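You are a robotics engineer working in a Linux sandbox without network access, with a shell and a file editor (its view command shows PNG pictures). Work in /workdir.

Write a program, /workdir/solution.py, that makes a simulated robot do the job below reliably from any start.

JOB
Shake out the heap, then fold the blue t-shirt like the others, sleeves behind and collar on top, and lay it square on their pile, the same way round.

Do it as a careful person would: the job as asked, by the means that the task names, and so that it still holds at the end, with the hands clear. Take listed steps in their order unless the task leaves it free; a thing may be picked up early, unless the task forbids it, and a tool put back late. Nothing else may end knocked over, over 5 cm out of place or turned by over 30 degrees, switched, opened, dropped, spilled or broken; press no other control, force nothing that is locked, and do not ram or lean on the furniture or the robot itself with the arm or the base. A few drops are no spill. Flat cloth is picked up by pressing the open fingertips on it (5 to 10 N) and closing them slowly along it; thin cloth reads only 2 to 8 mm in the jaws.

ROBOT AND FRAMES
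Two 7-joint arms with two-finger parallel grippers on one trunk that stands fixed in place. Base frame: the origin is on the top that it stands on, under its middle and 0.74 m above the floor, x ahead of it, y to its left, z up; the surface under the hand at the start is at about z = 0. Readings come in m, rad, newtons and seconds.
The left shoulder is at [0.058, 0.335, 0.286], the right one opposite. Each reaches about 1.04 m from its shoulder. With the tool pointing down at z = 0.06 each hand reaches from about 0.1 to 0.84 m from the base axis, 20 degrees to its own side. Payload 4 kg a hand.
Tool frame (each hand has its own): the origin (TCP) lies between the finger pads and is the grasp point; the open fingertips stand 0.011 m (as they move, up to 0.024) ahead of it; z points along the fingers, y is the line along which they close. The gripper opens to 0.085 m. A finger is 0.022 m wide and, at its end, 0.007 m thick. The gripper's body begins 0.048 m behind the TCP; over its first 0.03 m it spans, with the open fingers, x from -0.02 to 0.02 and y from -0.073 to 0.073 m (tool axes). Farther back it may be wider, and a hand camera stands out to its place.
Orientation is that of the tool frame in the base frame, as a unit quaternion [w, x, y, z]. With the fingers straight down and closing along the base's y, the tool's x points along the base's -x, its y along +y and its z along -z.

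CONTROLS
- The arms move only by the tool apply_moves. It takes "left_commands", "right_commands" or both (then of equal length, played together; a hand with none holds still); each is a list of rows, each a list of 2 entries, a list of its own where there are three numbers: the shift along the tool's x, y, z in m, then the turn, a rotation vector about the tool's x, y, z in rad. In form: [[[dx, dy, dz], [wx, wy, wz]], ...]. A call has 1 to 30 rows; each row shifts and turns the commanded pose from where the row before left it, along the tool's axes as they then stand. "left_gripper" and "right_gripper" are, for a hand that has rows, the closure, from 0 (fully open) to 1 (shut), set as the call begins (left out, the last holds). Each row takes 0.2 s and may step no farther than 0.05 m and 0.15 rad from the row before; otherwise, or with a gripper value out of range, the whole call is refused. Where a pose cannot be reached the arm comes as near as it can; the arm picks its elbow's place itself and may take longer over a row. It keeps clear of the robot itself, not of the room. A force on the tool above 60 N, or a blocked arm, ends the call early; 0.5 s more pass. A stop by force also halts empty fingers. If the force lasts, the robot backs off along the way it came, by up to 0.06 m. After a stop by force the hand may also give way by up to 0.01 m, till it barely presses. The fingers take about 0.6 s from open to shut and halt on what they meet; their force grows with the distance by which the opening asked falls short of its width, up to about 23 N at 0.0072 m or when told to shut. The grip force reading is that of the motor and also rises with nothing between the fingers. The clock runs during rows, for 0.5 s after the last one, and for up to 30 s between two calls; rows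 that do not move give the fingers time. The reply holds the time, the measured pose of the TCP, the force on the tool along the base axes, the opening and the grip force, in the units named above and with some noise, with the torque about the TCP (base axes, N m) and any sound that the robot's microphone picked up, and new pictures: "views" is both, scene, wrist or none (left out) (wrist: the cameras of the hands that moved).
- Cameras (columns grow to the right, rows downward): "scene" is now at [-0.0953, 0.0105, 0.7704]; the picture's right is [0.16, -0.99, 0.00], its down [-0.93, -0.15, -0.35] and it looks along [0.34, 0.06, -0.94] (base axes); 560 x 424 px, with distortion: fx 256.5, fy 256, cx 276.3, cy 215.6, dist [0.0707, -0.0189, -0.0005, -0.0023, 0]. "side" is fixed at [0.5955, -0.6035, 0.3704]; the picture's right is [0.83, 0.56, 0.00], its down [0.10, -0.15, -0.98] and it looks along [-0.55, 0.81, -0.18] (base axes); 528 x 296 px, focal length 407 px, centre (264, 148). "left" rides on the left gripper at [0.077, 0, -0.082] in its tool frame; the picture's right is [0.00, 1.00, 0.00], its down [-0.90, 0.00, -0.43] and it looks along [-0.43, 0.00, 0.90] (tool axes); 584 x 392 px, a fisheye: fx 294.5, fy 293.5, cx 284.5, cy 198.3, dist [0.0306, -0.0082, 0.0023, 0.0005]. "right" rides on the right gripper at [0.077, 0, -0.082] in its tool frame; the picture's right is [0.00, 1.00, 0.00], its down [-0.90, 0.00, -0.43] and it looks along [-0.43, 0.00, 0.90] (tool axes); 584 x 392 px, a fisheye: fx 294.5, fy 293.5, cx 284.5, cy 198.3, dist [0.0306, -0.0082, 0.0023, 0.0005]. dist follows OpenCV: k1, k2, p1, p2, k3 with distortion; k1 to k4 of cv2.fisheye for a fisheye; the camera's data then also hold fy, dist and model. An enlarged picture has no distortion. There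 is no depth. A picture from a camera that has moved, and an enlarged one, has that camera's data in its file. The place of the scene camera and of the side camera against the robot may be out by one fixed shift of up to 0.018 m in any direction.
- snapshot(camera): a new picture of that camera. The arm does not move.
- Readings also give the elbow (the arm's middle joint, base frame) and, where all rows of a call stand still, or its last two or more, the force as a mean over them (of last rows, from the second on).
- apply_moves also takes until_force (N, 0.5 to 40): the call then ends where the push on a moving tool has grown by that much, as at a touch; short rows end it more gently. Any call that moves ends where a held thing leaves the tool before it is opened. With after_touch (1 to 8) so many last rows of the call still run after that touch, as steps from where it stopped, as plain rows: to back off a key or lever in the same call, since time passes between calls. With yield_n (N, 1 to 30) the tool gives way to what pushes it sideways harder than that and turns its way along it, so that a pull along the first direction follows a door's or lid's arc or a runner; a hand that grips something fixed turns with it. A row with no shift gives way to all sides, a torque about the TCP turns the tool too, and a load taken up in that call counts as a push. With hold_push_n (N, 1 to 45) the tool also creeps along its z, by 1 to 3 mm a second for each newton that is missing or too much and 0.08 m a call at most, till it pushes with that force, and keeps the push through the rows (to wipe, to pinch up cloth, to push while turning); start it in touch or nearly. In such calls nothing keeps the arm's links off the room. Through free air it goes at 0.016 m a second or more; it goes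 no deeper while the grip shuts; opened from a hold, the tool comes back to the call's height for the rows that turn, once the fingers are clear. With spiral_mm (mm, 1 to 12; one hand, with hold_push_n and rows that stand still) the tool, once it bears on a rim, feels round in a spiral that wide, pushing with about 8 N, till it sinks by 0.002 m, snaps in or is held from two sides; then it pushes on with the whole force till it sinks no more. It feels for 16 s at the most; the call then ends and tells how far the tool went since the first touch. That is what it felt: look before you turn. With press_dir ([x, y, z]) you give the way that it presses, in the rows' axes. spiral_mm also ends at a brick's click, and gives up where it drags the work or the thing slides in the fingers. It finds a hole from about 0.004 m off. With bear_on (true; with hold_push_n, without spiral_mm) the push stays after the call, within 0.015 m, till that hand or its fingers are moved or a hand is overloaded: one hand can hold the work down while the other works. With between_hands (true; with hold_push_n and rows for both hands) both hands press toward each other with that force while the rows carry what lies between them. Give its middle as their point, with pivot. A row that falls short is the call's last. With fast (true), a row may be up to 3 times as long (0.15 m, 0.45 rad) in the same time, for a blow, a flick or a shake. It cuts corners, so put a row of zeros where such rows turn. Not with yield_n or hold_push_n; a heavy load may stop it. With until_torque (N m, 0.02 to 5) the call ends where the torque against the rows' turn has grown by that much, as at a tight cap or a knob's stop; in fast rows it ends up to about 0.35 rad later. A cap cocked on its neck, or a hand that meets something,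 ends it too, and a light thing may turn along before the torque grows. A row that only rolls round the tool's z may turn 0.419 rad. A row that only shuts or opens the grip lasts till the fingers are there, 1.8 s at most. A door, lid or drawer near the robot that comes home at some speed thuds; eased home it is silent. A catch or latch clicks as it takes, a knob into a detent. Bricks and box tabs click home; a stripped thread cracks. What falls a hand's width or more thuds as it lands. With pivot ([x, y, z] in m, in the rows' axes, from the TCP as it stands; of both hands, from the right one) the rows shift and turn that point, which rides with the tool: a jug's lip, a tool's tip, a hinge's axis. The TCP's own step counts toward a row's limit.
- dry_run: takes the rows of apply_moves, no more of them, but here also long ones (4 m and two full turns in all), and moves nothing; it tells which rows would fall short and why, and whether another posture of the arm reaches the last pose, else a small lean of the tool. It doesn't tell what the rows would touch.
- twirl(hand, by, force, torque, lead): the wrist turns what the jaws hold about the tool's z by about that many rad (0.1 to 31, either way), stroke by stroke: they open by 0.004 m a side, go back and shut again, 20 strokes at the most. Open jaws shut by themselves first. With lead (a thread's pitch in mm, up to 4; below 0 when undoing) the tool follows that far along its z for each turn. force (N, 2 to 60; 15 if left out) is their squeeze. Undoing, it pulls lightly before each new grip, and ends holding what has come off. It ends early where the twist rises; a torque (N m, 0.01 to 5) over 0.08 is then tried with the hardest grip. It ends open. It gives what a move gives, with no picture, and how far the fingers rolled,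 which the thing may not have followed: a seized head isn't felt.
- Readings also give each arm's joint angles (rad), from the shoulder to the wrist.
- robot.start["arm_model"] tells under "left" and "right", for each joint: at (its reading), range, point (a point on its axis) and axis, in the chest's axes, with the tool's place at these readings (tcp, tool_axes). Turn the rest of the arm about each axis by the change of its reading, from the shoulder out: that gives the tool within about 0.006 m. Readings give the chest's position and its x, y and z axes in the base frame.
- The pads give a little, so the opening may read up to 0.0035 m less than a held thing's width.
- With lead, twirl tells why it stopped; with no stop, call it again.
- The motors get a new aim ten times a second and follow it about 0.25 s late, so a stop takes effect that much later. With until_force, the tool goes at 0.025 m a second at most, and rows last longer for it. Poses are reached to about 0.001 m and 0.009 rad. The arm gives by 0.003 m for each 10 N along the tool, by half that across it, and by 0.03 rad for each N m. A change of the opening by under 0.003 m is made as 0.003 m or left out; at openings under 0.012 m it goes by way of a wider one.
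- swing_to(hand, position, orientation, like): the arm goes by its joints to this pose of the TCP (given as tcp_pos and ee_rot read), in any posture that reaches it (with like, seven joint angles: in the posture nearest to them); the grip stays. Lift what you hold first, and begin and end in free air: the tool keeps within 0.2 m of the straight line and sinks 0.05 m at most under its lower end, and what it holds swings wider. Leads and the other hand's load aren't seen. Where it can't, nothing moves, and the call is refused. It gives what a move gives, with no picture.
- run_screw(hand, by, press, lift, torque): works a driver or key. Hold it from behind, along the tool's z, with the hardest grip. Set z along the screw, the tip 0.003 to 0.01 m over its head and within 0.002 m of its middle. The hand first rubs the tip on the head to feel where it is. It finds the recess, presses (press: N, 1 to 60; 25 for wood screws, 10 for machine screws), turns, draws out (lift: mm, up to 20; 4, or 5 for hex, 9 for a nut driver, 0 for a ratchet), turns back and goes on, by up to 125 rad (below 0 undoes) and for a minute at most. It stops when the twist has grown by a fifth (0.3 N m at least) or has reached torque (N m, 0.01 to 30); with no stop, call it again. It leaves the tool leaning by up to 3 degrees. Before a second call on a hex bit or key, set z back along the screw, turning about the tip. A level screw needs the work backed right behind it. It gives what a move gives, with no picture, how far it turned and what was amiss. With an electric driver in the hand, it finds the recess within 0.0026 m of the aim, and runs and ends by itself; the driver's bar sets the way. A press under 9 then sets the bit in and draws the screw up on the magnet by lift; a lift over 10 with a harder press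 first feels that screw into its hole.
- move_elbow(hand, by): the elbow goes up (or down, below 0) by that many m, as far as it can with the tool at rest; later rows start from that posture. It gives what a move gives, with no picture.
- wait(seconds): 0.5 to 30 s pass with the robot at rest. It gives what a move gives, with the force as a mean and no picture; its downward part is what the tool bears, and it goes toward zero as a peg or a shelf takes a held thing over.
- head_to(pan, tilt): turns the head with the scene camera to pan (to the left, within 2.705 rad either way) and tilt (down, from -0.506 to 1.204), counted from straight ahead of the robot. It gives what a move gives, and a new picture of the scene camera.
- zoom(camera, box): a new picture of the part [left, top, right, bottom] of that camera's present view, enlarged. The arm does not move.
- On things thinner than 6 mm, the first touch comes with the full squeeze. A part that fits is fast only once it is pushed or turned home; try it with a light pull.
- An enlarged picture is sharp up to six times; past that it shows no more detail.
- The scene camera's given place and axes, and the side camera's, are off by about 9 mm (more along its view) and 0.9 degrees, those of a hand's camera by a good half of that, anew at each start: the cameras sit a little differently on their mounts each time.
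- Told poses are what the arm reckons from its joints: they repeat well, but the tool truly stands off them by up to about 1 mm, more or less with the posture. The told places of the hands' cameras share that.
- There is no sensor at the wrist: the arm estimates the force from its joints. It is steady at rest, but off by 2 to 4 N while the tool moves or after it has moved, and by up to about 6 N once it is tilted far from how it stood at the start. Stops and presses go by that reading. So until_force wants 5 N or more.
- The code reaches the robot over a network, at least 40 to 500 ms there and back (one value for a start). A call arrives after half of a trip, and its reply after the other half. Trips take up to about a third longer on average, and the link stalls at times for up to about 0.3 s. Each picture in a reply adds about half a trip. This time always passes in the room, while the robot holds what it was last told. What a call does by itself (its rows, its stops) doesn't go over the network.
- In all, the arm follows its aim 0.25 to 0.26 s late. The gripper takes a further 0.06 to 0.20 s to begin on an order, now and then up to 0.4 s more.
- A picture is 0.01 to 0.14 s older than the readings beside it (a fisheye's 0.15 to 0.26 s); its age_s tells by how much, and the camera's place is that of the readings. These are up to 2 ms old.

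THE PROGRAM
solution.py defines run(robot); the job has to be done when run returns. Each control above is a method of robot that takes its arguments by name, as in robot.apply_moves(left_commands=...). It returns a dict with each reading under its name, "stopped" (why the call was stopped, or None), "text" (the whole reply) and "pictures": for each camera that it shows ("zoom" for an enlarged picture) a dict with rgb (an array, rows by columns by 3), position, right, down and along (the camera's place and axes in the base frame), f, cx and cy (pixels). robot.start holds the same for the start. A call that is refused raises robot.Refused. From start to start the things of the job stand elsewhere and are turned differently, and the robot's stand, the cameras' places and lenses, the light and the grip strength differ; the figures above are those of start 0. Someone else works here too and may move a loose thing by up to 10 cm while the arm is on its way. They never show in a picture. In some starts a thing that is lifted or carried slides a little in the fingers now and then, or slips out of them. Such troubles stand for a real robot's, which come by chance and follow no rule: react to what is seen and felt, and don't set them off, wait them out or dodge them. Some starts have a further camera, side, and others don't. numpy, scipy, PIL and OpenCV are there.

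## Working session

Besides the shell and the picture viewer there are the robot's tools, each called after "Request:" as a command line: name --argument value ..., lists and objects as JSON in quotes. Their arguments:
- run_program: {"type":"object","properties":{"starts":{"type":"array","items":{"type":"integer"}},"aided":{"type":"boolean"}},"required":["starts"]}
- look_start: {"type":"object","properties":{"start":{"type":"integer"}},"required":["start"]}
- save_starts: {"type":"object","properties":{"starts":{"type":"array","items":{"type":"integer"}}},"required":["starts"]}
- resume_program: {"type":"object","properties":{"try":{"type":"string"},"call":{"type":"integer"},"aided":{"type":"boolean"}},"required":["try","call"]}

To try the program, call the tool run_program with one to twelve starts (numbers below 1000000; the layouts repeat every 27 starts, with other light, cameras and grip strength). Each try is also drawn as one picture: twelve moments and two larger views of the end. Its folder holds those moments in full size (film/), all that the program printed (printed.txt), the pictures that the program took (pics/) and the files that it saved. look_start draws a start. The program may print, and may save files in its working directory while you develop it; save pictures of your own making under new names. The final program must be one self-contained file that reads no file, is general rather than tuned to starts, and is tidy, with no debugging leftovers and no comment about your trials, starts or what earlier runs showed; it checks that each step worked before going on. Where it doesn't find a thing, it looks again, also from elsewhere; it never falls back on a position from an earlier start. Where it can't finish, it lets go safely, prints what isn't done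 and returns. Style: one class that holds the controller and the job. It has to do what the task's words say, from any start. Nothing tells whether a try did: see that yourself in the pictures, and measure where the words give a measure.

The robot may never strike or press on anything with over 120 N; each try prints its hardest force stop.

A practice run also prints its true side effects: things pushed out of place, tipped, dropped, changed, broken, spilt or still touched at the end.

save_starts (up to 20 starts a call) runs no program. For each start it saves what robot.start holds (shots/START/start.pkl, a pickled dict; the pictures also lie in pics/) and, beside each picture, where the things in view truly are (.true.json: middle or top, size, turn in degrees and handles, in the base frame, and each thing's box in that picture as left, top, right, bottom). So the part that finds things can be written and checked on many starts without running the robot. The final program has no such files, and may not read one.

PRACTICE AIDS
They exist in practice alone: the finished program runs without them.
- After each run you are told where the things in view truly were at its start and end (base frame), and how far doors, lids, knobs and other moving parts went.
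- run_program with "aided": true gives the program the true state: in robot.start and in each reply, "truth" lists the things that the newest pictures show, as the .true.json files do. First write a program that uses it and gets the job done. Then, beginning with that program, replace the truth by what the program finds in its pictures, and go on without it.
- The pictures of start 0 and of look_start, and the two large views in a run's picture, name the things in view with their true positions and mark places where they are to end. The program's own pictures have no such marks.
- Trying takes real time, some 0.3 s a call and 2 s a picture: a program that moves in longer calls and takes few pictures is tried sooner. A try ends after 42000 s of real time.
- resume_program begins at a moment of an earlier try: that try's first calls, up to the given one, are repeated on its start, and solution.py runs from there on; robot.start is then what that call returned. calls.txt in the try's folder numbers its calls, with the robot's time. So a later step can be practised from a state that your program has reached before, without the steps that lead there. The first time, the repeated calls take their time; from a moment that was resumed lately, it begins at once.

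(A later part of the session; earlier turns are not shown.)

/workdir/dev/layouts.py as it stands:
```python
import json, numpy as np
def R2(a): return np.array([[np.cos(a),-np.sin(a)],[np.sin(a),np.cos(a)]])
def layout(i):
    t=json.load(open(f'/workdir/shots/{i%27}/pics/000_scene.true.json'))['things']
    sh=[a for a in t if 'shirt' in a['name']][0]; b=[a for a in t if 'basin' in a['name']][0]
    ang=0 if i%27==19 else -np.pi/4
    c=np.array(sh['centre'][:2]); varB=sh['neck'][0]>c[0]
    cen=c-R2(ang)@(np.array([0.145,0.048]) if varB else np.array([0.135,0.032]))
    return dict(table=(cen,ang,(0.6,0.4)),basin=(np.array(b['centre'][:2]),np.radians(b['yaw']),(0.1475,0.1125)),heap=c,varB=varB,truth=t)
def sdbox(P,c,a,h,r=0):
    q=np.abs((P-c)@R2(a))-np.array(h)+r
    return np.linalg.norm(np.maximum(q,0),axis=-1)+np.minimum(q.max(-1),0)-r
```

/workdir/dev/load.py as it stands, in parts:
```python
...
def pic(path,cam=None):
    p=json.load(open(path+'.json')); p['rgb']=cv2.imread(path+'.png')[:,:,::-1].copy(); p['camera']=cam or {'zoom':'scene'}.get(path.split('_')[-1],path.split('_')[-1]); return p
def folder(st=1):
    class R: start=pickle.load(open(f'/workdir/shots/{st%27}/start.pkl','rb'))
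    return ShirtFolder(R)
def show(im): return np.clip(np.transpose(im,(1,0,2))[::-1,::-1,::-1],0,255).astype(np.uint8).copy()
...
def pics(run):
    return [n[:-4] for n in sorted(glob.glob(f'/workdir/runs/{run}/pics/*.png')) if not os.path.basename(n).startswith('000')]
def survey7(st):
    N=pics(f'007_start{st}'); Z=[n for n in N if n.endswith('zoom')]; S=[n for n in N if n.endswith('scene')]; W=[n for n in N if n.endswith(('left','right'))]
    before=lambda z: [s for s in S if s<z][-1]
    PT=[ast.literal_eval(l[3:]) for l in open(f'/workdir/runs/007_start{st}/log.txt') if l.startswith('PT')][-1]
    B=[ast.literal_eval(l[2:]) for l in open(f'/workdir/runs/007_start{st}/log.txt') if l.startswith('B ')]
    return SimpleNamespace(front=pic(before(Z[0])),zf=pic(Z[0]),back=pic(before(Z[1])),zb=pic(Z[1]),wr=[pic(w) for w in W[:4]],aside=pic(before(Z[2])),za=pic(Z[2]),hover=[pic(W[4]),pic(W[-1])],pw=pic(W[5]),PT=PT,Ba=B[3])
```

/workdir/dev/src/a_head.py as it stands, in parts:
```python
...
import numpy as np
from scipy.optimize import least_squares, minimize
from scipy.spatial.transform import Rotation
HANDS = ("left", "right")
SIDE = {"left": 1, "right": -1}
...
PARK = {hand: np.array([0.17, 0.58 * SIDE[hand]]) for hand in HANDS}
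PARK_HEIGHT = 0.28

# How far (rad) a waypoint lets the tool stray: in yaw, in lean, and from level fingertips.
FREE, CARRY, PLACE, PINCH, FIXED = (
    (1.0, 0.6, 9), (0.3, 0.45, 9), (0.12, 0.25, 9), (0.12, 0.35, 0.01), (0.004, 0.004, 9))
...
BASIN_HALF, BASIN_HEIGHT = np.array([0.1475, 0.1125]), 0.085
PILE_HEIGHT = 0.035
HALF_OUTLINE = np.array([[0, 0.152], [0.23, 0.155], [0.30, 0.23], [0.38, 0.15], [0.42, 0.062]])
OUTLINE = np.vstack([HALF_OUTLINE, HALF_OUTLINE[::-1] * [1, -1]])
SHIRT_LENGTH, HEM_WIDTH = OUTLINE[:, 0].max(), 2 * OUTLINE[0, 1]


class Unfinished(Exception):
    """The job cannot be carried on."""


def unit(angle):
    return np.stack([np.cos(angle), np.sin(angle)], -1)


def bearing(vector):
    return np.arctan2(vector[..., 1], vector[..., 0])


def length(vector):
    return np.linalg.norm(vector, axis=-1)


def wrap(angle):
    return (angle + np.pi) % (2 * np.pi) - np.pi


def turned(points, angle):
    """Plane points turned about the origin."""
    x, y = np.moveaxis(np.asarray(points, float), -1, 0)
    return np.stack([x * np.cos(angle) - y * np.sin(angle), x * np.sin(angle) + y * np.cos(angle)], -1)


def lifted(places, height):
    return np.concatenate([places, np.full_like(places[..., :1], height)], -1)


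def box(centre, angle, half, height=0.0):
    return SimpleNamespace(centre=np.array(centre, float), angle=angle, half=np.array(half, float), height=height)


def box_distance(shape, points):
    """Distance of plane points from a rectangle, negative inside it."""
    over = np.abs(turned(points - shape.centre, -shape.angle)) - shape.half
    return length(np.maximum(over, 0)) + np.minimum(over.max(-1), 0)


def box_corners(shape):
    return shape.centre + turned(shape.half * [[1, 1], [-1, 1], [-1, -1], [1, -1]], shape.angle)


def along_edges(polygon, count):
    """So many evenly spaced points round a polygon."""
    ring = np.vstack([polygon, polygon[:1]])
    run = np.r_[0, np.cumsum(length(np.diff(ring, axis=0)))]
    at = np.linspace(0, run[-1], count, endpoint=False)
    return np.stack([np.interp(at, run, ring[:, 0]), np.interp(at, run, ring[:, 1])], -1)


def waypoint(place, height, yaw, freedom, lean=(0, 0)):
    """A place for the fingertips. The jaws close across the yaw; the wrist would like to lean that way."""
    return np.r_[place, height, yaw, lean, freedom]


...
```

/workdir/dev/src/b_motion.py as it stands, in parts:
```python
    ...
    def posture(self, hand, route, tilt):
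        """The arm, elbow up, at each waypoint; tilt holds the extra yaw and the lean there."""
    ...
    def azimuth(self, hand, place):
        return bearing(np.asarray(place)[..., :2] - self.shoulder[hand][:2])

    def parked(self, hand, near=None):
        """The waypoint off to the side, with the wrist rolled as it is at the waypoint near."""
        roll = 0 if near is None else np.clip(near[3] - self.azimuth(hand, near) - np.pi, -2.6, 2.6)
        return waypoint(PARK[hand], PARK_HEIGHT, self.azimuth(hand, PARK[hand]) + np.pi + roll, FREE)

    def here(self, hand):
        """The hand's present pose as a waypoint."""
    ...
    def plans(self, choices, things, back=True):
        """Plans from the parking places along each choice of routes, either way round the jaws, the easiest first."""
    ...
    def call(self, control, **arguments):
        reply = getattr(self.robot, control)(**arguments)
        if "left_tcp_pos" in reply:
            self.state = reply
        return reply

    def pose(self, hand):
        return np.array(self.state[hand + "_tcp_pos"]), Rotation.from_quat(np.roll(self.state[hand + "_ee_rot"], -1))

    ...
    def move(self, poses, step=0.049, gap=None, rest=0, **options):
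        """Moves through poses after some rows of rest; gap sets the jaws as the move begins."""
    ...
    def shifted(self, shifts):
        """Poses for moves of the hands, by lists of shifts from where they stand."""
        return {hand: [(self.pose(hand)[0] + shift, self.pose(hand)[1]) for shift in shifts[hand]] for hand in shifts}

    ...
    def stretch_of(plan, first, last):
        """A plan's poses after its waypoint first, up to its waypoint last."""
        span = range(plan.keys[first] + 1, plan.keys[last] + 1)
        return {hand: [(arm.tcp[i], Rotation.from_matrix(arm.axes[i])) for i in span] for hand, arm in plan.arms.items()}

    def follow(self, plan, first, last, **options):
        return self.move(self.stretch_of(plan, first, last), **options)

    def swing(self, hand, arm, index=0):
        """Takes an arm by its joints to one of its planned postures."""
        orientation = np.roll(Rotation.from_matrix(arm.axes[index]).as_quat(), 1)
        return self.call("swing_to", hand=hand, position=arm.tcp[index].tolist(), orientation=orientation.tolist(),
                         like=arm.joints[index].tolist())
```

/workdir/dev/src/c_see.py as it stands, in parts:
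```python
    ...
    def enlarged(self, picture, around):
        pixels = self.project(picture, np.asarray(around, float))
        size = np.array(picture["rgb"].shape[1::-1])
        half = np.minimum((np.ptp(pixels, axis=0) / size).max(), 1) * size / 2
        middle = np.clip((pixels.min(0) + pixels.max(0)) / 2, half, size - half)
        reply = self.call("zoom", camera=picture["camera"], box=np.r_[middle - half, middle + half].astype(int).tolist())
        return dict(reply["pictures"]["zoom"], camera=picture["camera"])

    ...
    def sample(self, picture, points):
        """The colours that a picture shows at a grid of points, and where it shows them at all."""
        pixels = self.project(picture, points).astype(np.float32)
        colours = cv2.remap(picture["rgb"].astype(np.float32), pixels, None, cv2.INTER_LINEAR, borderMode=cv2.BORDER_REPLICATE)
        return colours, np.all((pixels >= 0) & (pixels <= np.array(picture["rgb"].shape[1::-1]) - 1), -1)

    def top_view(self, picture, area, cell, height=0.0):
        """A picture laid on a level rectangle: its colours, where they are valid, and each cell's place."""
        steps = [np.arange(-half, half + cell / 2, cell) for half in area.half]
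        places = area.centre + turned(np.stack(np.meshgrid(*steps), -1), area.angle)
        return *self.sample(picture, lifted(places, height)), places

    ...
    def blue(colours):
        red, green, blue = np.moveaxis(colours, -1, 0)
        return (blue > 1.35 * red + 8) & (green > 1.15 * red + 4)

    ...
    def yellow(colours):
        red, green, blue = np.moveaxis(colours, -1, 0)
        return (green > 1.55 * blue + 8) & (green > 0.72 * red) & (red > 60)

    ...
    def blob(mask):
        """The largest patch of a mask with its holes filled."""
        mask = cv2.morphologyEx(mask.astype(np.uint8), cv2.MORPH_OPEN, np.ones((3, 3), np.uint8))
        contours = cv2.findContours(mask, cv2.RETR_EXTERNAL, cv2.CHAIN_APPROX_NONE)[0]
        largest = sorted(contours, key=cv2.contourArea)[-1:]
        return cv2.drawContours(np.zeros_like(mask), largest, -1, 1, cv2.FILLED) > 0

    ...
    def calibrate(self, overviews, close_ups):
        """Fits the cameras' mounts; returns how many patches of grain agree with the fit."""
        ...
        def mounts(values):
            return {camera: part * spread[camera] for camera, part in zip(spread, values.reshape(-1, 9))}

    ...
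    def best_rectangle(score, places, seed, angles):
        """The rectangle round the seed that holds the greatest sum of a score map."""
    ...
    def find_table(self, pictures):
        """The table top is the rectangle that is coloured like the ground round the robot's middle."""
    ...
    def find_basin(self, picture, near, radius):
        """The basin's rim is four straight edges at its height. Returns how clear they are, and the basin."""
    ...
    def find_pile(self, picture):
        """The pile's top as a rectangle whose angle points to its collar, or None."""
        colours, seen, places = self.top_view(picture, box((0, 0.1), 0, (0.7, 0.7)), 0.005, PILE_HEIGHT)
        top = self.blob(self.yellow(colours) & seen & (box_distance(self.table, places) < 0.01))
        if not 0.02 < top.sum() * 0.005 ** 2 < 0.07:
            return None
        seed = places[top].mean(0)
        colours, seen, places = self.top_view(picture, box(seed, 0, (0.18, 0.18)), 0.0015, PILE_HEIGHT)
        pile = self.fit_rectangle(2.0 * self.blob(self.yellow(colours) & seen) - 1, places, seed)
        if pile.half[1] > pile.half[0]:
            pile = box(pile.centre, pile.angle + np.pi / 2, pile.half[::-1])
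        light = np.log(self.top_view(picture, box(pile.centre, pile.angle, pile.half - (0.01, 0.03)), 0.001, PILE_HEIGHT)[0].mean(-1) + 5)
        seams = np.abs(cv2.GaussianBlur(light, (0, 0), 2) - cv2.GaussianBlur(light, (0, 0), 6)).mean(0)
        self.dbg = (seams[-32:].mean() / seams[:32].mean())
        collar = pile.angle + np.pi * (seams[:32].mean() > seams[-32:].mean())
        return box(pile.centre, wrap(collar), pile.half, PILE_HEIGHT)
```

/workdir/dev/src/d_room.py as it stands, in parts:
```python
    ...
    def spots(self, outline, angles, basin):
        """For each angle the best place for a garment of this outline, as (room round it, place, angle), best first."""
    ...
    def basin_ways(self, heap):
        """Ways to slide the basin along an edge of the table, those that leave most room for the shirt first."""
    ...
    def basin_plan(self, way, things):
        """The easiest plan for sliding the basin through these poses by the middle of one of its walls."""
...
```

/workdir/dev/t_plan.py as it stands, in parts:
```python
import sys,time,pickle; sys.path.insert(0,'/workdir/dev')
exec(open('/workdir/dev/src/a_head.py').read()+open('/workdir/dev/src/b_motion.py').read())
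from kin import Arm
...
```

```bash
cd /workdir/dev; python3 - <<'E'
import re
p='src/a_head.py'; s=open(p).read()
s=s.replace("from scipy.optimize import","from scipy.ndimage import map_coordinates\nfrom scipy.optimize import")
s=s.replace("PARK_HEIGHT = 0.28\n","PARK_HEIGHT, HANG_HEIGHT = 0.28, 0.47\nFRONT_VIEW = dict(pan=0.0, tilt=1.05)\n")
s=s.replace("PILE_HEIGHT = 0.035\n","PILE_HEIGHT, COLLAR_RISE = 0.04, 0.012\n")
s=s.replace('''SHIRT_LENGTH, HEM_WIDTH = OUTLINE[:, 0].max(), 2 * OUTLINE[0, 1]
''','''SHIRT_LENGTH, HEM_WIDTH = OUTLINE[:, 0].max(), 2 * OUTLINE[0, 1]
SHIRT_AREA = cv2.contourArea(OUTLINE.astype(np.float32))
CELL = 0.003
''')
s=s.replace('''    """The job cannot be carried on."""
''','''    """The job cannot be carried on."""


class Setback(Exception):
    """A step went wrong, so the shirt has to be looked at afresh."""
''')
s=s.replace('''def box_distance(''','''def local(frame, points):
    return turned(points - frame.centre, -frame.angle)


def placed(frame, points):
    return frame.centre + turned(points, frame.angle)


def box_distance(''')
s=s.replace("over = np.abs(turned(points - shape.centre, -shape.angle)) - shape.half","over = np.abs(local(shape, points)) - shape.half")
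s=s.replace("return shape.centre + turned(shape.half * [[1, 1], [-1, 1], [-1, -1], [1, -1]], shape.angle)","return placed(shape, shape.half * [[1, 1], [-1, 1], [-1, -1], [1, -1]])")
open(p,'w').write(s)

p='src/c_see.py'; s=open(p).read()
s=s.replace("        self.dbg = (seams[-32:].mean() / seams[:32].mean())\n","")
s=s.replace("        return box(pile.centre, wrap(collar), pile.half, PILE_HEIGHT)\n","""        return box(pile.centre + COLLAR_RISE / 2 * unit(collar), wrap(collar), pile.half + (COLLAR_RISE / 2, 0), PILE_HEIGHT)

    # ---- Finding the shirt ----

    def find_shirt(self, pictures, height=0.003):
        \"\"\"The ground that the shirt covers in all of the pictures at once, or None.\"\"\"
        covered, found, printed = True, False, False
        for picture in pictures:
            colours, seen, places = self.top_view(picture, box(self.table.centre, 0, (0.78, 0.78)), CELL, height)
            cloth = self.blob(self.blue(colours) & seen & (box_distance(self.table, places) < 0.05))
            covered, found = covered & (cloth | ~seen | (colours.mean(-1) < 45)), found | cloth
            printed |= (self.yellow(colours) & cloth).sum() * CELL ** 2 > 2e-4
        mask = self.blob(covered & found).astype(np.uint8)
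        if mask.sum() * CELL ** 2 < 0.04 * SHIRT_AREA:
            return None
        columns, rows = cv2.findContours(mask, cv2.RETR_EXTERNAL, cv2.CHAIN_APPROX_NONE)[0][0][:, 0].T
        outside, inside = (cv2.distanceTransform(part, cv2.DIST_L2, cv2.DIST_MASK_PRECISE) for part in (1 - mask, mask))
        return SimpleNamespace(
            mask=mask, places=places, points=places[mask > 0], rim=places[rows, columns], printed=printed,
            share=mask.sum() * CELL ** 2 / SHIRT_AREA, distance=(outside - inside + mask - 0.5) * CELL)

    @staticmethod
    def outside(shirt, points):
        \"\"\"How far plane points lie outside the shirt, negative on it.\"\"\"
        return map_coordinates(shirt.distance, np.moveaxis(points - shirt.places[0, 0], -1, 0)[::-1] / CELL, order=1, mode="nearest")

    def fit_outline(self, shirt, up_to):
        \"\"\"Fits the outline from the hem up to that length. Returns the misfit, and the hem's middle facing the collar.\"\"\"
        edge = along_edges(OUTLINE, 90)
        edge = edge[edge[:, 0] <= up_to]
        inner = edge * 0.8 + (0.03, 0)

        def misfit(pose):
            on_edge, within = (self.outside(shirt, pose[..., None, :2] + turned(part, pose[..., 2:])) for part in (edge, inner))
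            return np.minimum(np.abs(on_edge), 0.02).mean(-1) + np.clip(within, 0, 0.02).mean(-1)

        rim = shirt.rim[::3]
        one, other = (rim[i] for i in np.nonzero(np.abs(length(rim[:, None] - rim) - HEM_WIDTH + 0.01) < 0.025))
        guesses = np.vstack([np.c_[(one + other) / 2, bearing(other - one) + np.pi / 2], np.zeros(3)])
        best = guesses[misfit(guesses).argmin()]
        fit = minimize(misfit, best, method="Nelder-Mead", options=dict(
            initial_simplex=best + np.vstack([np.zeros(3), np.diag([0.01, 0.01, 0.05])]), xatol=3e-4, fatol=1e-5))
        return fit.fun, box(fit.x[:2], fit.x[2], (0, 0))

    def has_moved(self, colour, before, after):
        \"\"\"Whether a colour shows in new places; an arm can only hide it.\"\"\"
        old, new = (colour(picture["rgb"].astype(np.float32)) for picture in (before, after))
        thing = self.blob(old)
        new &= after["rgb"].max(-1) > 0.6 * np.median(before["rgb"][thing].max(-1))
        new &= cv2.dilate(thing.astype(np.uint8), np.ones((41, 41), np.uint8)) > 0
        new &= cv2.dilate((old | thing).astype(np.uint8), np.ones((5, 5), np.uint8)) == 0
        return self.blob(new).sum() > 25
""")
open(p,'w').write(s)

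p='src/b_motion.py'; s=open(p).read()
s=s.replace('''    def follow(self, plan, first, last, **options):
        return self.move(self.stretch_of(plan, first, last), **options)
''','''    def travel(self, poses, **options):
        """Moves through poses to the last one, even if something slips from the jaws on the way."""
        for _ in range(3):
            reply = self.move(poses, **options)
            if not reply["stopped"]:
                return reply
            if "left the tool" not in reply["stopped"]:
                break
            gaps = sum(length([tcp for tcp, _ in poses[hand]] - self.pose(hand)[0]) for hand in poses)
            poses = {hand: poses[hand][min(gaps.argmin() + 1, len(gaps) - 1):] for hand in poses}
        raise Setback(reply["stopped"])

    def follow(self, plan, first, last, **options):
        return self.travel(self.stretch_of(plan, first, last), **options)
''')
s+='''
    def set_out(self, plan, **options):
        """Takes the parked hands to a plan's first waypoint."""
        for hand, arm in plan.arms.items():
            self.swing(hand, arm)
        return self.follow(plan, 0, 1, **options)

    def park(self):
        """Lets go, lifts the hands clear and takes them aside."""
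        away = [hand for hand in HANDS if length(self.pose(hand)[0][:2] - PARK[hand]) > 0.03]
        for hand in away:
            rise = max(0.2 - self.pose(hand)[0][2], 0)
            self.move(self.shifted({hand: [(0, 0, rise)]}), gap=max(self.state[hand + "_finger_gap"], 0.03), rest=1)
        for hand in sorted(away, key=lambda hand: -SIDE[hand] * self.pose(hand)[0][1]):
            self.swing(hand, self.posture(hand, np.array([self.parked(hand, self.here(hand))]), np.zeros((1, 3))))
'''
open(p,'w').write(s)
E
cat > src/e_cloth.py <<'E'

    # ---- Handling cloth ----

    @staticmethod
    def approach(place, yaw, floor=0.0):
        """Three waypoints down to the cloth."""
        return [waypoint(place, 0.15, yaw, CARRY), waypoint(place, floor + 0.04, yaw, PINCH),
                waypoint(place, floor + 0.006, yaw, PINCH)]

    def set_down(self, place, yaw, ahead, floor=0.0):
        """Three waypoints that tip the held pleat over ahead, and draw the fingers out from under it."""
        lean = self.LEAN * ahead
        return [waypoint(place, floor + 0.012, yaw, PLACE, lean),
                waypoint(place + self.WIPE * ahead, floor + 0.03, yaw, PLACE, lean),
                waypoint(place + self.WIPE * ahead, floor + 0.15, yaw, CARRY)]

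    def holding(self, hands):
        return all(self.state[hand + "_finger_gap"] > 0.0012 for hand in hands)

    def pinch(self, plan, shirt, gap, sweep=(0, 0)):
        """Follows a plan down to the cloth, presses, and shuts the jaws while they sweep that far along it."""
        picture = self.set_out(plan, gap=gap, views="scene")["pictures"]["scene"]
        if self.has_moved(self.blue, shirt.overview, picture):
            raise Setback("the shirt has been moved")
        self.follow(plan, 1, 2)
        self.follow(plan, 2, 3, step=0.02)
        self.move({hand: [] for hand in plan.hands}, rest=3, hold_push_n=7)
        self.move(self.shifted({hand: [np.r_[sweep, 0]] for hand in plan.hands}), step=0.006, gap=0, hold_push_n=7)
        if not self.holding(plan.hands):
            self.move({hand: [] for hand in plan.hands}, rest=2, hold_push_n=7)
        if not self.holding(plan.hands):
            raise Setback("the cloth was not caught")

    def let_go(self, plan):
        """Opens the jaws at the end of a plan's set_down, and goes on to the parking places."""
        last = len(plan.keys) - 1
        self.follow(plan, last - 3, last - 2, step=0.015, gap=0.02, rest=2)
        self.follow(plan, last - 2, last)

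    # ---- Shaking out ----

    def far_ends(self, shirt, slant):
        """Grips at the two ends of the shirt's longest extent, or of one at that slant to it, with yaws along it."""
        middle = shirt.points.mean(0)
        one, other = np.unravel_index(length(shirt.rim[:, None] - shirt.rim).argmax(), (len(shirt.rim),) * 2)
        frame = box(middle, bearing(shirt.rim[one] - shirt.rim[other]) + slant, (0, 0))
        for _ in range(2):
            along, across = local(frame, shirt.points).T
            ends = placed(frame, [[end - sense * self.HEAP_INSET, across[sense * (end - along) < 0.014].mean()]
                                  for sense, end in ((1, along.max()), (-1, along.min()))])
            frame.angle = bearing(ends[0] - ends[1])
        return ends, frame.angle

    def corner(self, shirt, frame, near, outward):
        """The shirt's outermost point that way round about a place, all in the frame's axes."""
        rim = local(frame, shirt.rim)
        return rim[(rim @ outward - 10 * np.maximum(length(rim - near) - 0.05, 0)).argmax()]

    def hem_corners(self, shirt, frame):
        inset = np.array([0.017, -self.HEM_GAP / 2 - 0.003] if self.HEM_ALONG else [self.HEM_GAP / 2 + 0.003, -0.017])
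        grips = [self.corner(shirt, frame, OUTLINE[0] * (1, side), (-1, side)) + inset * (1, side) for side in (1, -1)]
        return placed(frame, grips), frame.angle + np.pi / 2 * (not self.HEM_ALONG)

    def hang_up(self, shirt, grips, yaw, gap):
        """Lifts the shirt by two places, draws it taut between them and shakes it."""
        span = length(grips[0] - grips[1])
        things, choices = [self.basin], []
        if shirt.share < 0.35:
            things.append(box(grips.mean(0), bearing(grips[0] - grips[1]), (span / 2 - 0.035, 0.06), 0.11))
        for pair in (grips, grips[::-1]):
            turn = wrap(np.pi / 2 - bearing(pair[0] - pair[1]))
            if abs(turn) < 1.9:
                choices.append({hand: self.approach(grip, yaw) + [
                    waypoint(grip, 0.12, yaw, CARRY),
                    waypoint(self.middle + (0, SIDE[hand] * span / 2), HANG_HEIGHT, yaw + turn, CARRY, (0, 0.15 * SIDE[hand]))]
                    for hand, grip in zip(HANDS, pair)})
        plan = self.plans(choices, things, back=False)[0]
        self.pinch(plan, shirt, gap)
        self.follow(plan, 3, 5)
        if self.holding(HANDS):
            self.move(self.shifted({hand: [(0, SIDE[hand] * (0.5 - span) / 2, 0)] for hand in HANDS}), step=0.01, until_force=6)
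        strokes = np.array([(0, 0, 0), *self.SHAKE * 2, (0, 0, 0), (0, 0, 0), (0, 0, 0)])
        self.travel(self.shifted({hand: strokes - (0, SIDE[hand] * self.SLACK, 0) for hand in HANDS}), step=0.145, fast=True)

    def print_shows(self):
        """Whether the shirt, hanging by its hem, turns its front to the robot."""
        middle = np.mean([self.here(hand)[:3] for hand in HANDS], 0)
        across, down = np.meshgrid(np.arange(-0.08, 0.08, CELL), np.arange(0.17, 0.38, CELL))
        points = middle + np.stack([0 * down, across, -down], -1)
        colours, _ = self.sample(self.picture("scene"), points)
        return self.yellow(colours).sum() * CELL ** 2 > 3e-4

    def lay_out(self, spots, depth):
        """Trails the hanging shirt down on the best of the spots, so that the side facing the held edge's way is under."""
        now = {hand: self.here(hand) for hand in HANDS}
        span, found = length(now["left"][:2] - now["right"][:2]), []
        for room, place, angle in spots[:4]:
            ahead, turn, routes = -unit(angle), wrap(2 * angle) / 2, {}
            for hand in HANDS:
                end, yaw = place + SIDE[hand] * span / 2 * unit(np.pi / 2 + turn), now[hand][3] + turn
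                route = [now[hand], waypoint(end - (depth + self.DRAG) * ahead, depth + 0.04, yaw, CARRY),
                         waypoint(end - (depth + self.DRAG - 0.03) * ahead, depth - 0.02, yaw, CARRY),
                         waypoint(end - 0.045 * ahead, 0.035, yaw, CARRY, 0.8 * self.LEAN * ahead),
                         *self.set_down(end, yaw, ahead)]
                routes[hand] = route + [self.parked(hand, route[-1])]
            plan = self.plan(routes, [self.basin])
            found.append((plan.cost - 600 * min(room, 0.05), plan))
        plan = min(found, key=lambda entry: entry[0])[1]
        self.follow(plan, 0, 4)
        self.let_go(plan)

    def shake_by_ends(self, shirt, slant):
        self.hang_up(shirt, *self.far_ends(shirt, slant), self.HEAP_GAP)
        self.lay_out(self.rough_spots, 0.31)

    def shake_by_hem(self, shirt, frame):
        self.hang_up(shirt, *self.hem_corners(shirt, frame), self.HEM_GAP)
        outward = self.print_shows()
        self.lay_out([spot for spot in self.flat_spots if (np.cos(spot[2]) > 0) == outward], SHIRT_LENGTH - 0.02)

    # ---- Folding ----

    def fold_plan(self, grips, heading, crease, gap, floor):
        """A plan that takes two grips over to the far side of the line through crease."""
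        ahead, yaw, routes = unit(heading), heading + np.pi / 2, []
        for grip in grips:
            held = grip + self.SWEEP * gap * ahead
            radius = (crease - grip) @ ahead - gap / 2
            arc = [waypoint(held + along * radius * ahead, 0.01 + up * radius, yaw, CARRY, lean * self.LEAN * ahead)
                   for along, up, lean in ((0.35, 0.6, 0), (1, 0.85, 0.4), (1.6, 0.6, 0.8))]
            end = held + (2 * radius - self.BEND) * ahead
            routes.append(self.approach(grip, yaw) + arc + self.set_down(end, yaw, ahead, floor))
        choices = [dict(zip(HANDS, pair)) for pair in (routes, routes[::-1]) if pair[0][0][1] > pair[1][0][1] - 0.12]
        return self.plans(choices, [self.basin])[0]

    def fold(self, shirt, grips, heading, crease, gap, floor):
        plan = self.fold_plan(grips, heading, crease, gap, floor)
        self.pinch(plan, shirt, gap, self.SWEEP * gap * unit(heading))
        self.follow(plan, 3, 7, step=0.03)
        self.let_go(plan)

    def fold_side(self, shirt, frame, side):
        gap = self.SIDE_GAP
        hem = self.corner(shirt, frame, OUTLINE[0] * (1, side), (-1, side)) + (0.017, -side * (gap / 2 + 0.003))
        sleeve = self.corner(shirt, frame, OUTLINE[2] * (1, side), (0, side)) - (0, side * (gap / 2 + 0.008))
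        crease = placed(frame, (0, side * self.pile.half[1]))
        self.fold(shirt, placed(frame, [hem, sleeve]), frame.angle - side * np.pi / 2, crease, gap, 0.005)

    def fold_hem(self, shirt, frame):
        gap = self.END_GAP
        grips = [self.corner(shirt, frame, (0, side * self.pile.half[1]), (-1, side)) + (gap / 2 + 0.003, -side * 0.017)
                 for side in (1, -1)]
        crease = placed(frame, (local(frame, shirt.rim)[:, 0].max() - 2 * self.pile.half[0] + 0.006, 0))
        self.fold(shirt, placed(frame, grips), frame.angle, crease, gap, 0.012)

    def squared(self, shirt, angle):
        """The rectangle that the folded shirt fills, facing about that way, with the collar's rise included."""
        near = box_distance(box(shirt.points.mean(0), 0, (0.3, 0.3)), shirt.places) < 0
        window = np.ix_(near.any(1), near.any(0))
        shape = self.best_rectangle(2.0 * shirt.mask[window] - 1, shirt.places[window], shirt.points.mean(0),
                                    angle + np.radians(np.arange(-14, 14.1, 1)))
        return box(placed(shape, (COLLAR_RISE / 2, 0)), shape.angle, shape.half + (COLLAR_RISE / 2, 0))

    # ---- Laying the folded shirt on the pile ----

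    def round_the_shoulder(self, hand, start, goal, outside):
        """Places on the way from start to goal round an arm's own column, on its inner or its outer side."""
        column = self.shoulder[hand][:2]
        first, last = self.azimuth(hand, start), self.azimuth(hand, goal)
        last += 2 * np.pi * SIDE[hand] * (1 if outside else -1) * ((last * SIDE[hand] < 0) == outside)
        shares = np.linspace(0, 1, int(abs(last - first) / 0.6) + 3)[1:-1]
        angles = first + shares * (last - first)
        radii = length(start - column) + shares * (length(goal - column) - length(start - column))
        inward = np.maximum(-SIDE[hand] * np.sin(angles), 1e-3)
        radii = np.minimum(np.maximum(radii, 0.27 if outside else 0.18), 0.18 / inward + np.maximum(np.cos(angles) - 0.3, 0))
        return column + radii[:, None] * unit(angles), shares

    def pile_routes(self, packet):
        """Routes that take the packet by the middle of its fold and trail it over the pile, collar side up."""
        ahead, size = -unit(self.pile.angle), 2 * packet.half[0]
        grip = placed(packet, (self.PACKET_INSET - packet.half[0], 0))
        yaw, hang = packet.angle + np.pi / 2, size + PILE_HEIGHT + 0.02
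        end = self.pile.centre + (size / 2 - self.PACKET_TAKE) * ahead
        begin = end - (size + 0.005) * ahead
        trail = self.PACKET_LEAN * ahead
        choices = []
        hand = min(HANDS, key=lambda hand: length(self.pile.centre - self.shoulder[hand][:2]))
        for outside, turns in itertools.product((False, True), (-1, 0, 1)):
            places, shares = self.round_the_shoulder(hand, packet.centre, begin, outside)
            turn = wrap(self.pile.angle - packet.angle - np.pi) + 2 * np.pi * turns
            if abs(turn + self.azimuth(hand, grip) - np.unwrap(self.azimuth(hand, np.vstack([grip, places, begin, end])))[-1]) > 4.8:
                continue
            route = [*self.approach(grip, yaw, 0.006),
                     waypoint((grip + packet.centre) / 2, size / 2, yaw, CARRY), waypoint(packet.centre, hang + 0.02, yaw, CARRY),
                     *(waypoint(place, hang + 0.03, yaw + share * turn, FREE[:1] + CARRY[1:]) for place, share in zip(places, shares)),
                     waypoint(begin, hang, yaw + turn, PLACE, trail / 2),
                     waypoint(begin + 0.03 * ahead, hang - 0.05, yaw + turn, PLACE, trail / 2),
                     waypoint(end - 0.02 * ahead, PILE_HEIGHT + 0.035, yaw + turn, PLACE, trail),
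                     waypoint(end, PILE_HEIGHT + 0.022, yaw + turn, PLACE, trail),
                     waypoint(end + 0.045 * ahead, PILE_HEIGHT + 0.035, yaw + turn, PLACE, trail),
                     waypoint(end + 0.045 * ahead, PILE_HEIGHT + 0.09, yaw + turn, CARRY, trail / 2),
                     waypoint(self.pile.centre, 0.2, yaw + turn, CARRY)]
            choices.append({hand: route})
        return choices

    def stack(self, shirt, packet):
        plan = self.plans(self.pile_routes(packet), [self.basin], back=False)[0]
        last = len(plan.keys) - 1
        self.pinch(plan, shirt, self.PACKET_GAP, self.PACKET_SWEEP * unit(packet.angle))
        self.follow(plan, 3, 5, step=0.03)
        self.follow(plan, 5, last - 6)
        self.follow(plan, last - 6, last - 3, step=0.025, rest=3)
        self.follow(plan, last - 3, last - 2, step=0.015, gap=self.PACKET_OPEN, rest=2)
        self.follow(plan, last - 2, last)
        self.travel({hand: poses[::-1] for hand, poses in self.stretch_of(plan, 4, last - 6).items()})
        self.park()

    HEAP_INSET, HEAP_GAP, HEM_GAP, HEM_ALONG, SIDE_GAP, END_GAP = 0.016, 0.04, 0.03, True, 0.03, 0.04
    LEAN, WIPE, SWEEP, BEND, DRAG, SLACK = 0.5, 0.03, 0.5, 0.006, 0.05, 0.006
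    SHAKE = [(0.09, 0, -0.03), (0, 0, 0.015)]
    PACKET_INSET, PACKET_TAKE, PACKET_LEAN, PACKET_GAP, PACKET_SWEEP, PACKET_OPEN = 0.02, 0.02, 0.55, 0.05, 0.0, 0.03
E
cat > src/f_job.py <<'E'

    # ---- Looking ----

    def turn_head(self, view):
        self.call("head_to", **view)
        return self.picture("scene")

    def close_ups(self, place, views):
        """Pictures of a place by both hand cameras, from one or two viewpoints each."""
        routes = {}
        for hand, side in SIDE.items():
            route = [waypoint(place + (0.06, 0.15 * side), 0.21, np.pi, CARRY),
                     waypoint(place + (0.12, 0.17 * side), 0.29, np.pi * (1 + 0.92 * side), CARRY)][:views]
            routes[hand] = [self.parked(hand, route[0]), *route, self.parked(hand, route[-1])]
        plan, pictures = self.plan(routes, []), []
        for index in range(views):
            self.follow(plan, index, index + 1) if index else self.set_out(plan)
            self.call("wait", seconds=0.5)
            pictures += [self.picture(hand) for hand in HANDS]
        self.follow(plan, views, views + 1)
        return pictures

    def survey(self):
        """Finds the table, the pile and the basin, and fits the cameras' mounts."""
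        self.park()
        overviews = [self.turn_head(FRONT_VIEW)]
        for pan in (2.0, -2.0, 1.0, -1.0, 2.7):
            self.pile_view = dict(pan=pan, tilt=1.2)
            overviews.append(self.turn_head(self.pile_view))
            self.table = self.find_table(overviews)
            self.pile = self.find_pile(overviews[-1])
            if self.pile:
                break
        else:
            raise Unfinished("the pile of folded shirts is not to be seen")
        behind = self.enlarged(overviews[-1], lifted(np.vstack([box_corners(box(self.pile.centre, 0, (0.2, 0.2))), (0.1, 0)]), 0))
        front = self.turn_head(FRONT_VIEW)
        ahead = self.enlarged(front, lifted(np.array([[0.08, 0.3], [0.08, -0.3], [0.5, 0.42], [0.5, -0.42], [0.8, 0]]), 0))
        self.basin = self.find_basin(front, np.array([0.55, 0.0]), 0.25)[1]
        heap = self.find_shirt([front], 0.04)
        self.calibrate([ahead, behind], self.close_ups(heap.points.mean(0) if heap else np.array([0.25, 0.0]), 2))
        self.table, self.pile = self.find_table(overviews), self.find_pile(behind) or self.pile

    def look(self, view=FRONT_VIEW, height=0.003):
        """The shirt as it lies now. A heap's foot hides behind its top, so the hands look at it as well."""
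        for _ in range(3):
            overview = self.turn_head(view)
            shirt = self.find_shirt([overview], height)
            if shirt is None:
                continue
            pictures = [self.enlarged(overview, lifted(box_corners(box(
                (shirt.rim.min(0) + shirt.rim.max(0)) / 2, 0, np.ptp(shirt.rim, axis=0) / 2 + 0.02)), height))]
            if shirt.share < 0.35 and view is FRONT_VIEW and self.heaped:
                pictures += self.close_ups(shirt.points.mean(0), 1)
                if self.has_moved(self.blue, overview, self.picture("scene")):
                    continue
            shirt = self.find_shirt(pictures, height)
            if shirt:
                shirt.overview, shirt.picture = overview, pictures[0]
                return shirt
        raise Unfinished("the blue shirt is not to be seen")

    # ---- The job ----

    def slide_basin(self, way, plan):
        last = len(plan.keys) - 1
        self.set_out(plan, gap=0.05)
        self.follow(plan, 1, 2, step=0.03)
        self.move({hand: [] for hand in plan.hands}, rest=1, gap=0)
        if not self.holding(plan.hands):
            raise Setback("the basin's wall was not caught")
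        self.follow(plan, 2, last - 2, step=0.03)
        self.basin = way[-1]
        self.follow(plan, last - 2, last, gap=0.035, rest=3)

    def make_room(self):
        """Slides the basin along the table's edge, out of the way."""
        front = self.picture("scene")
        self.basin = self.find_basin(front, np.array([0.55, 0.0]), 0.25)[1]
        heap = self.find_shirt([front], 0.04)
        for way in self.basin_ways(heap.rim):
            plan = self.basin_plan(way, [box(heap.points.mean(0), 0, (0.08, 0.08), 0.115)])
            if plan and plan.cost < 15:
                self.slide_basin(way, plan)
                self.basin_way = way
                break
        angles = np.radians(np.arange(-172.5, 180, 15))
        self.flat_spots = self.spots(OUTLINE, angles, self.basin)
        half = np.array([[-0.02, 0.23], [0.04, 0.23], [0.1, 0.16], [0.31, 0.155]])
        self.rough_spots = self.spots(np.vstack([half, half[::-1] * (1, -1)]), angles[np.abs(np.sin(angles)) < 0.8], self.basin)
        self.middle = np.mean([place + SHIRT_LENGTH / 2 * unit(angle) for _, place, angle in self.flat_spots[:6]], 0)

    def restore_basin(self):
        way = [self.basin, *self.basin_way[-2::-1]]
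        self.slide_basin(way, self.basin_plan(way, []))
E
cat > t_far.py <<'E'
from load import *
M=pickle.load(open('/tmp/mounts7.pkl','rb'))
ims=[]
for st in (27,34,36,127,52,33):
    f=folder(st); S=survey7(st); L=layout(st%27); f.mount=M[st]; f.table=f.find_table([S.front,S.back])
    T=[t for t in L['truth'] if 'blue' in t['name']][0]
    t=time.time(); sh=f.find_shirt([S.front]+S.wr[:2]); s0=f.find_shirt([S.front]); ends,a=f.far_ends(sh,0)
    print(st,round(sh.share,2),round(s0.share,2),ends.round(3).tolist(),np.degrees(a).round(),round(time.time()-t,2),f.fit_outline(sh,0.16)[0], f.has_moved(f.blue,S.front,S.aside))
    c,s,pl=f.top_view(S.front,box(L['heap'],0,(0.14,0.15)),0.001,0.004); im=np.clip(c,0,255).astype(np.uint8).copy()
    px=lambda p: tuple(((np.array(p[:2])-pl[0,0])*1000).astype(int).tolist())
    for p in sh.rim: cv2.circle(im,px(p),1,(255,255,0),-1)
    for k in T['own_corners']: cv2.circle(im,px(k),3,(255,0,0),-1)
    for e in ends:
        for sg in (1,-1): cv2.polylines(im,[np.array([px(p) for p in box_corners(box(e+sg*0.0235*unit(a+np.pi/2),a,(0.011,0.0035)))])],True,(255,0,255),1)
    ims.append(show(im))
cv2.imwrite('/tmp/a.png',np.hstack(ims))
ims=[]
for st in (1,4,19,46,73,100):
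    f=folder(st); L=layout(st); f.table=box(*L['table'])
    N=[n for n in pics(f'005_start{st}') if n.endswith('scene')]
    for n in N[-1:] if st<5 else [N[-4],N[-1]][:1]:
        p=pic(n); sh=f.find_shirt([p]); t=time.time(); m,fr=f.fit_outline(sh,0.16); print(st,round(sh.share,2),round(m,4),sh.printed,round(time.time()-t,2))
        c,s,pl=f.top_view(p,box(sh.points.mean(0),0,(0.28,0.3)),0.002,0.004); im=np.clip(c,0,255).astype(np.uint8).copy()
        px=lambda p: tuple(((np.array(p[:2])-pl[0,0])*500).astype(int).tolist())
        cv2.polylines(im,[np.array([px(p) for p in placed(fr,OUTLINE)])],True,(255,0,255),1)
        for e in f.hem_corners(sh,fr)[0]: cv2.circle(im,px(e),3,(255,0,0),-1)
        ims.append(show(im))
cv2.imwrite('/tmp/a.png',np.vstack([cv2.imread('/tmp/a.png'),np.hstack(ims)]))
E
python3 t_far.py
```

```text
27 0.19 0.21 [[0.16, 0.201], [0.164, 0.003]] 91.0 0.35 0.021764378994703293 False
34 0.18 0.19 [[0.274, -0.121], [0.27, -0.314]] 89.0 0.44 0.03999999538064003 False
36 0.19 0.2 [[0.238, -0.012], [0.236, -0.209]] 89.0 0.34 0.02168808877468109 False
127 0.19 0.21 [[0.168, 0.11], [0.309, -0.029]] 136.0 0.27 0.024012491106987 False
52 0.19 0.21 [[0.162, 0.138], [0.158, -0.058]] 89.0 0.27 0.022312752902507782 False
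33 0.19 0.2 [[0.167, -0.083], [0.164, -0.28]] 89.0 0.4 0.0207242202013731 False
1 0.68 0.0037 False 0.05
4 0.59 0.0049 False 0.02
19 0.12 0.04 False 0.0
46 0.11 0.04 False 0.0
73 0.18 0.04 False 0.0
100 0.14 0.04 False 0.0
```

View /tmp/a.png

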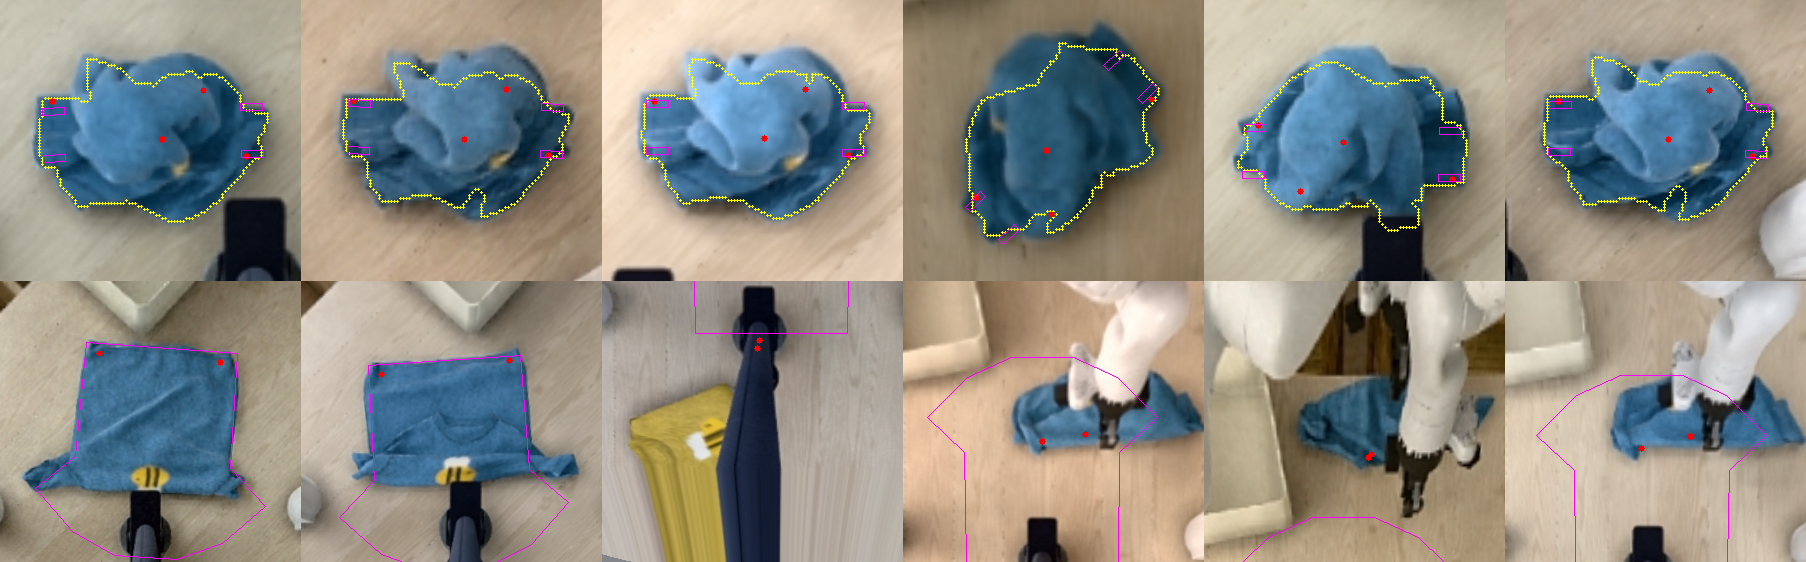

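```bash
cd /workdir/dev; cat > t_col.py <<'E'
from load import *
files=glob.glob('/workdir/shots/*/pics/000_scene.png')+glob.glob('/workdir/runs/00[457]*/pics/000_scene.png')
R=[]
for n in sorted(files):
    st=int(n.split('/')[3].split('start')[-1]); f=folder(st); p=pic(n[:-4]); L=layout(st); im=p['rgb'].astype(float)
    c,s,pl=f.top_view(p,box(L['heap'],0,(0.08,0.1)),0.002,0.04); c=c[cv2.erode(f.blob(f.blue(c)).astype(np.uint8),np.ones((7,7),np.uint8))>0]
    z=np.linspace(0.15,0.45,40); P=np.stack([-0.17*(z-0.1)+0*z,0*z,z],-1)[:,None]+np.array([[0,y,0] for y in np.linspace(-0.008,0.008,9)])
    k,s=f.sample(p,P); k=k[s]
    if len(c)<100 or len(k)<10: continue
    g=lambda c: (c[:,1]+1)/(c[:,0]+4); b=lambda c:(c[:,2]+1)/(c[:,0]+4)
    R.append([st,*np.percentile(g(c),[2,50]),*np.percentile(g(k),[50,98]),*np.percentile(b(c),[2,50]),*np.percentile(b(k),[50,98]),np.median(c[:,2]),np.median(k[:,2])])
R=np.array(R); np.set_printoptions(suppress=True,linewidth=150); print(R.min(0).round(2)); print(np.median(R,0).round(2)); print(R.max(0).round(2))
E
python3 t_col.py
```

```text
[ 0.    1.2   1.47  0.78  0.92  1.2   1.82  0.6   1.03 88.38 15.65]
[ 15.     1.31   1.65   1.02   1.05   1.59   2.17   1.2    1.28 131.84  78.  ]
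[127.     1.57   1.97   1.13   1.41   2.16   2.86   1.89   3.99 165.03 117.96]
```

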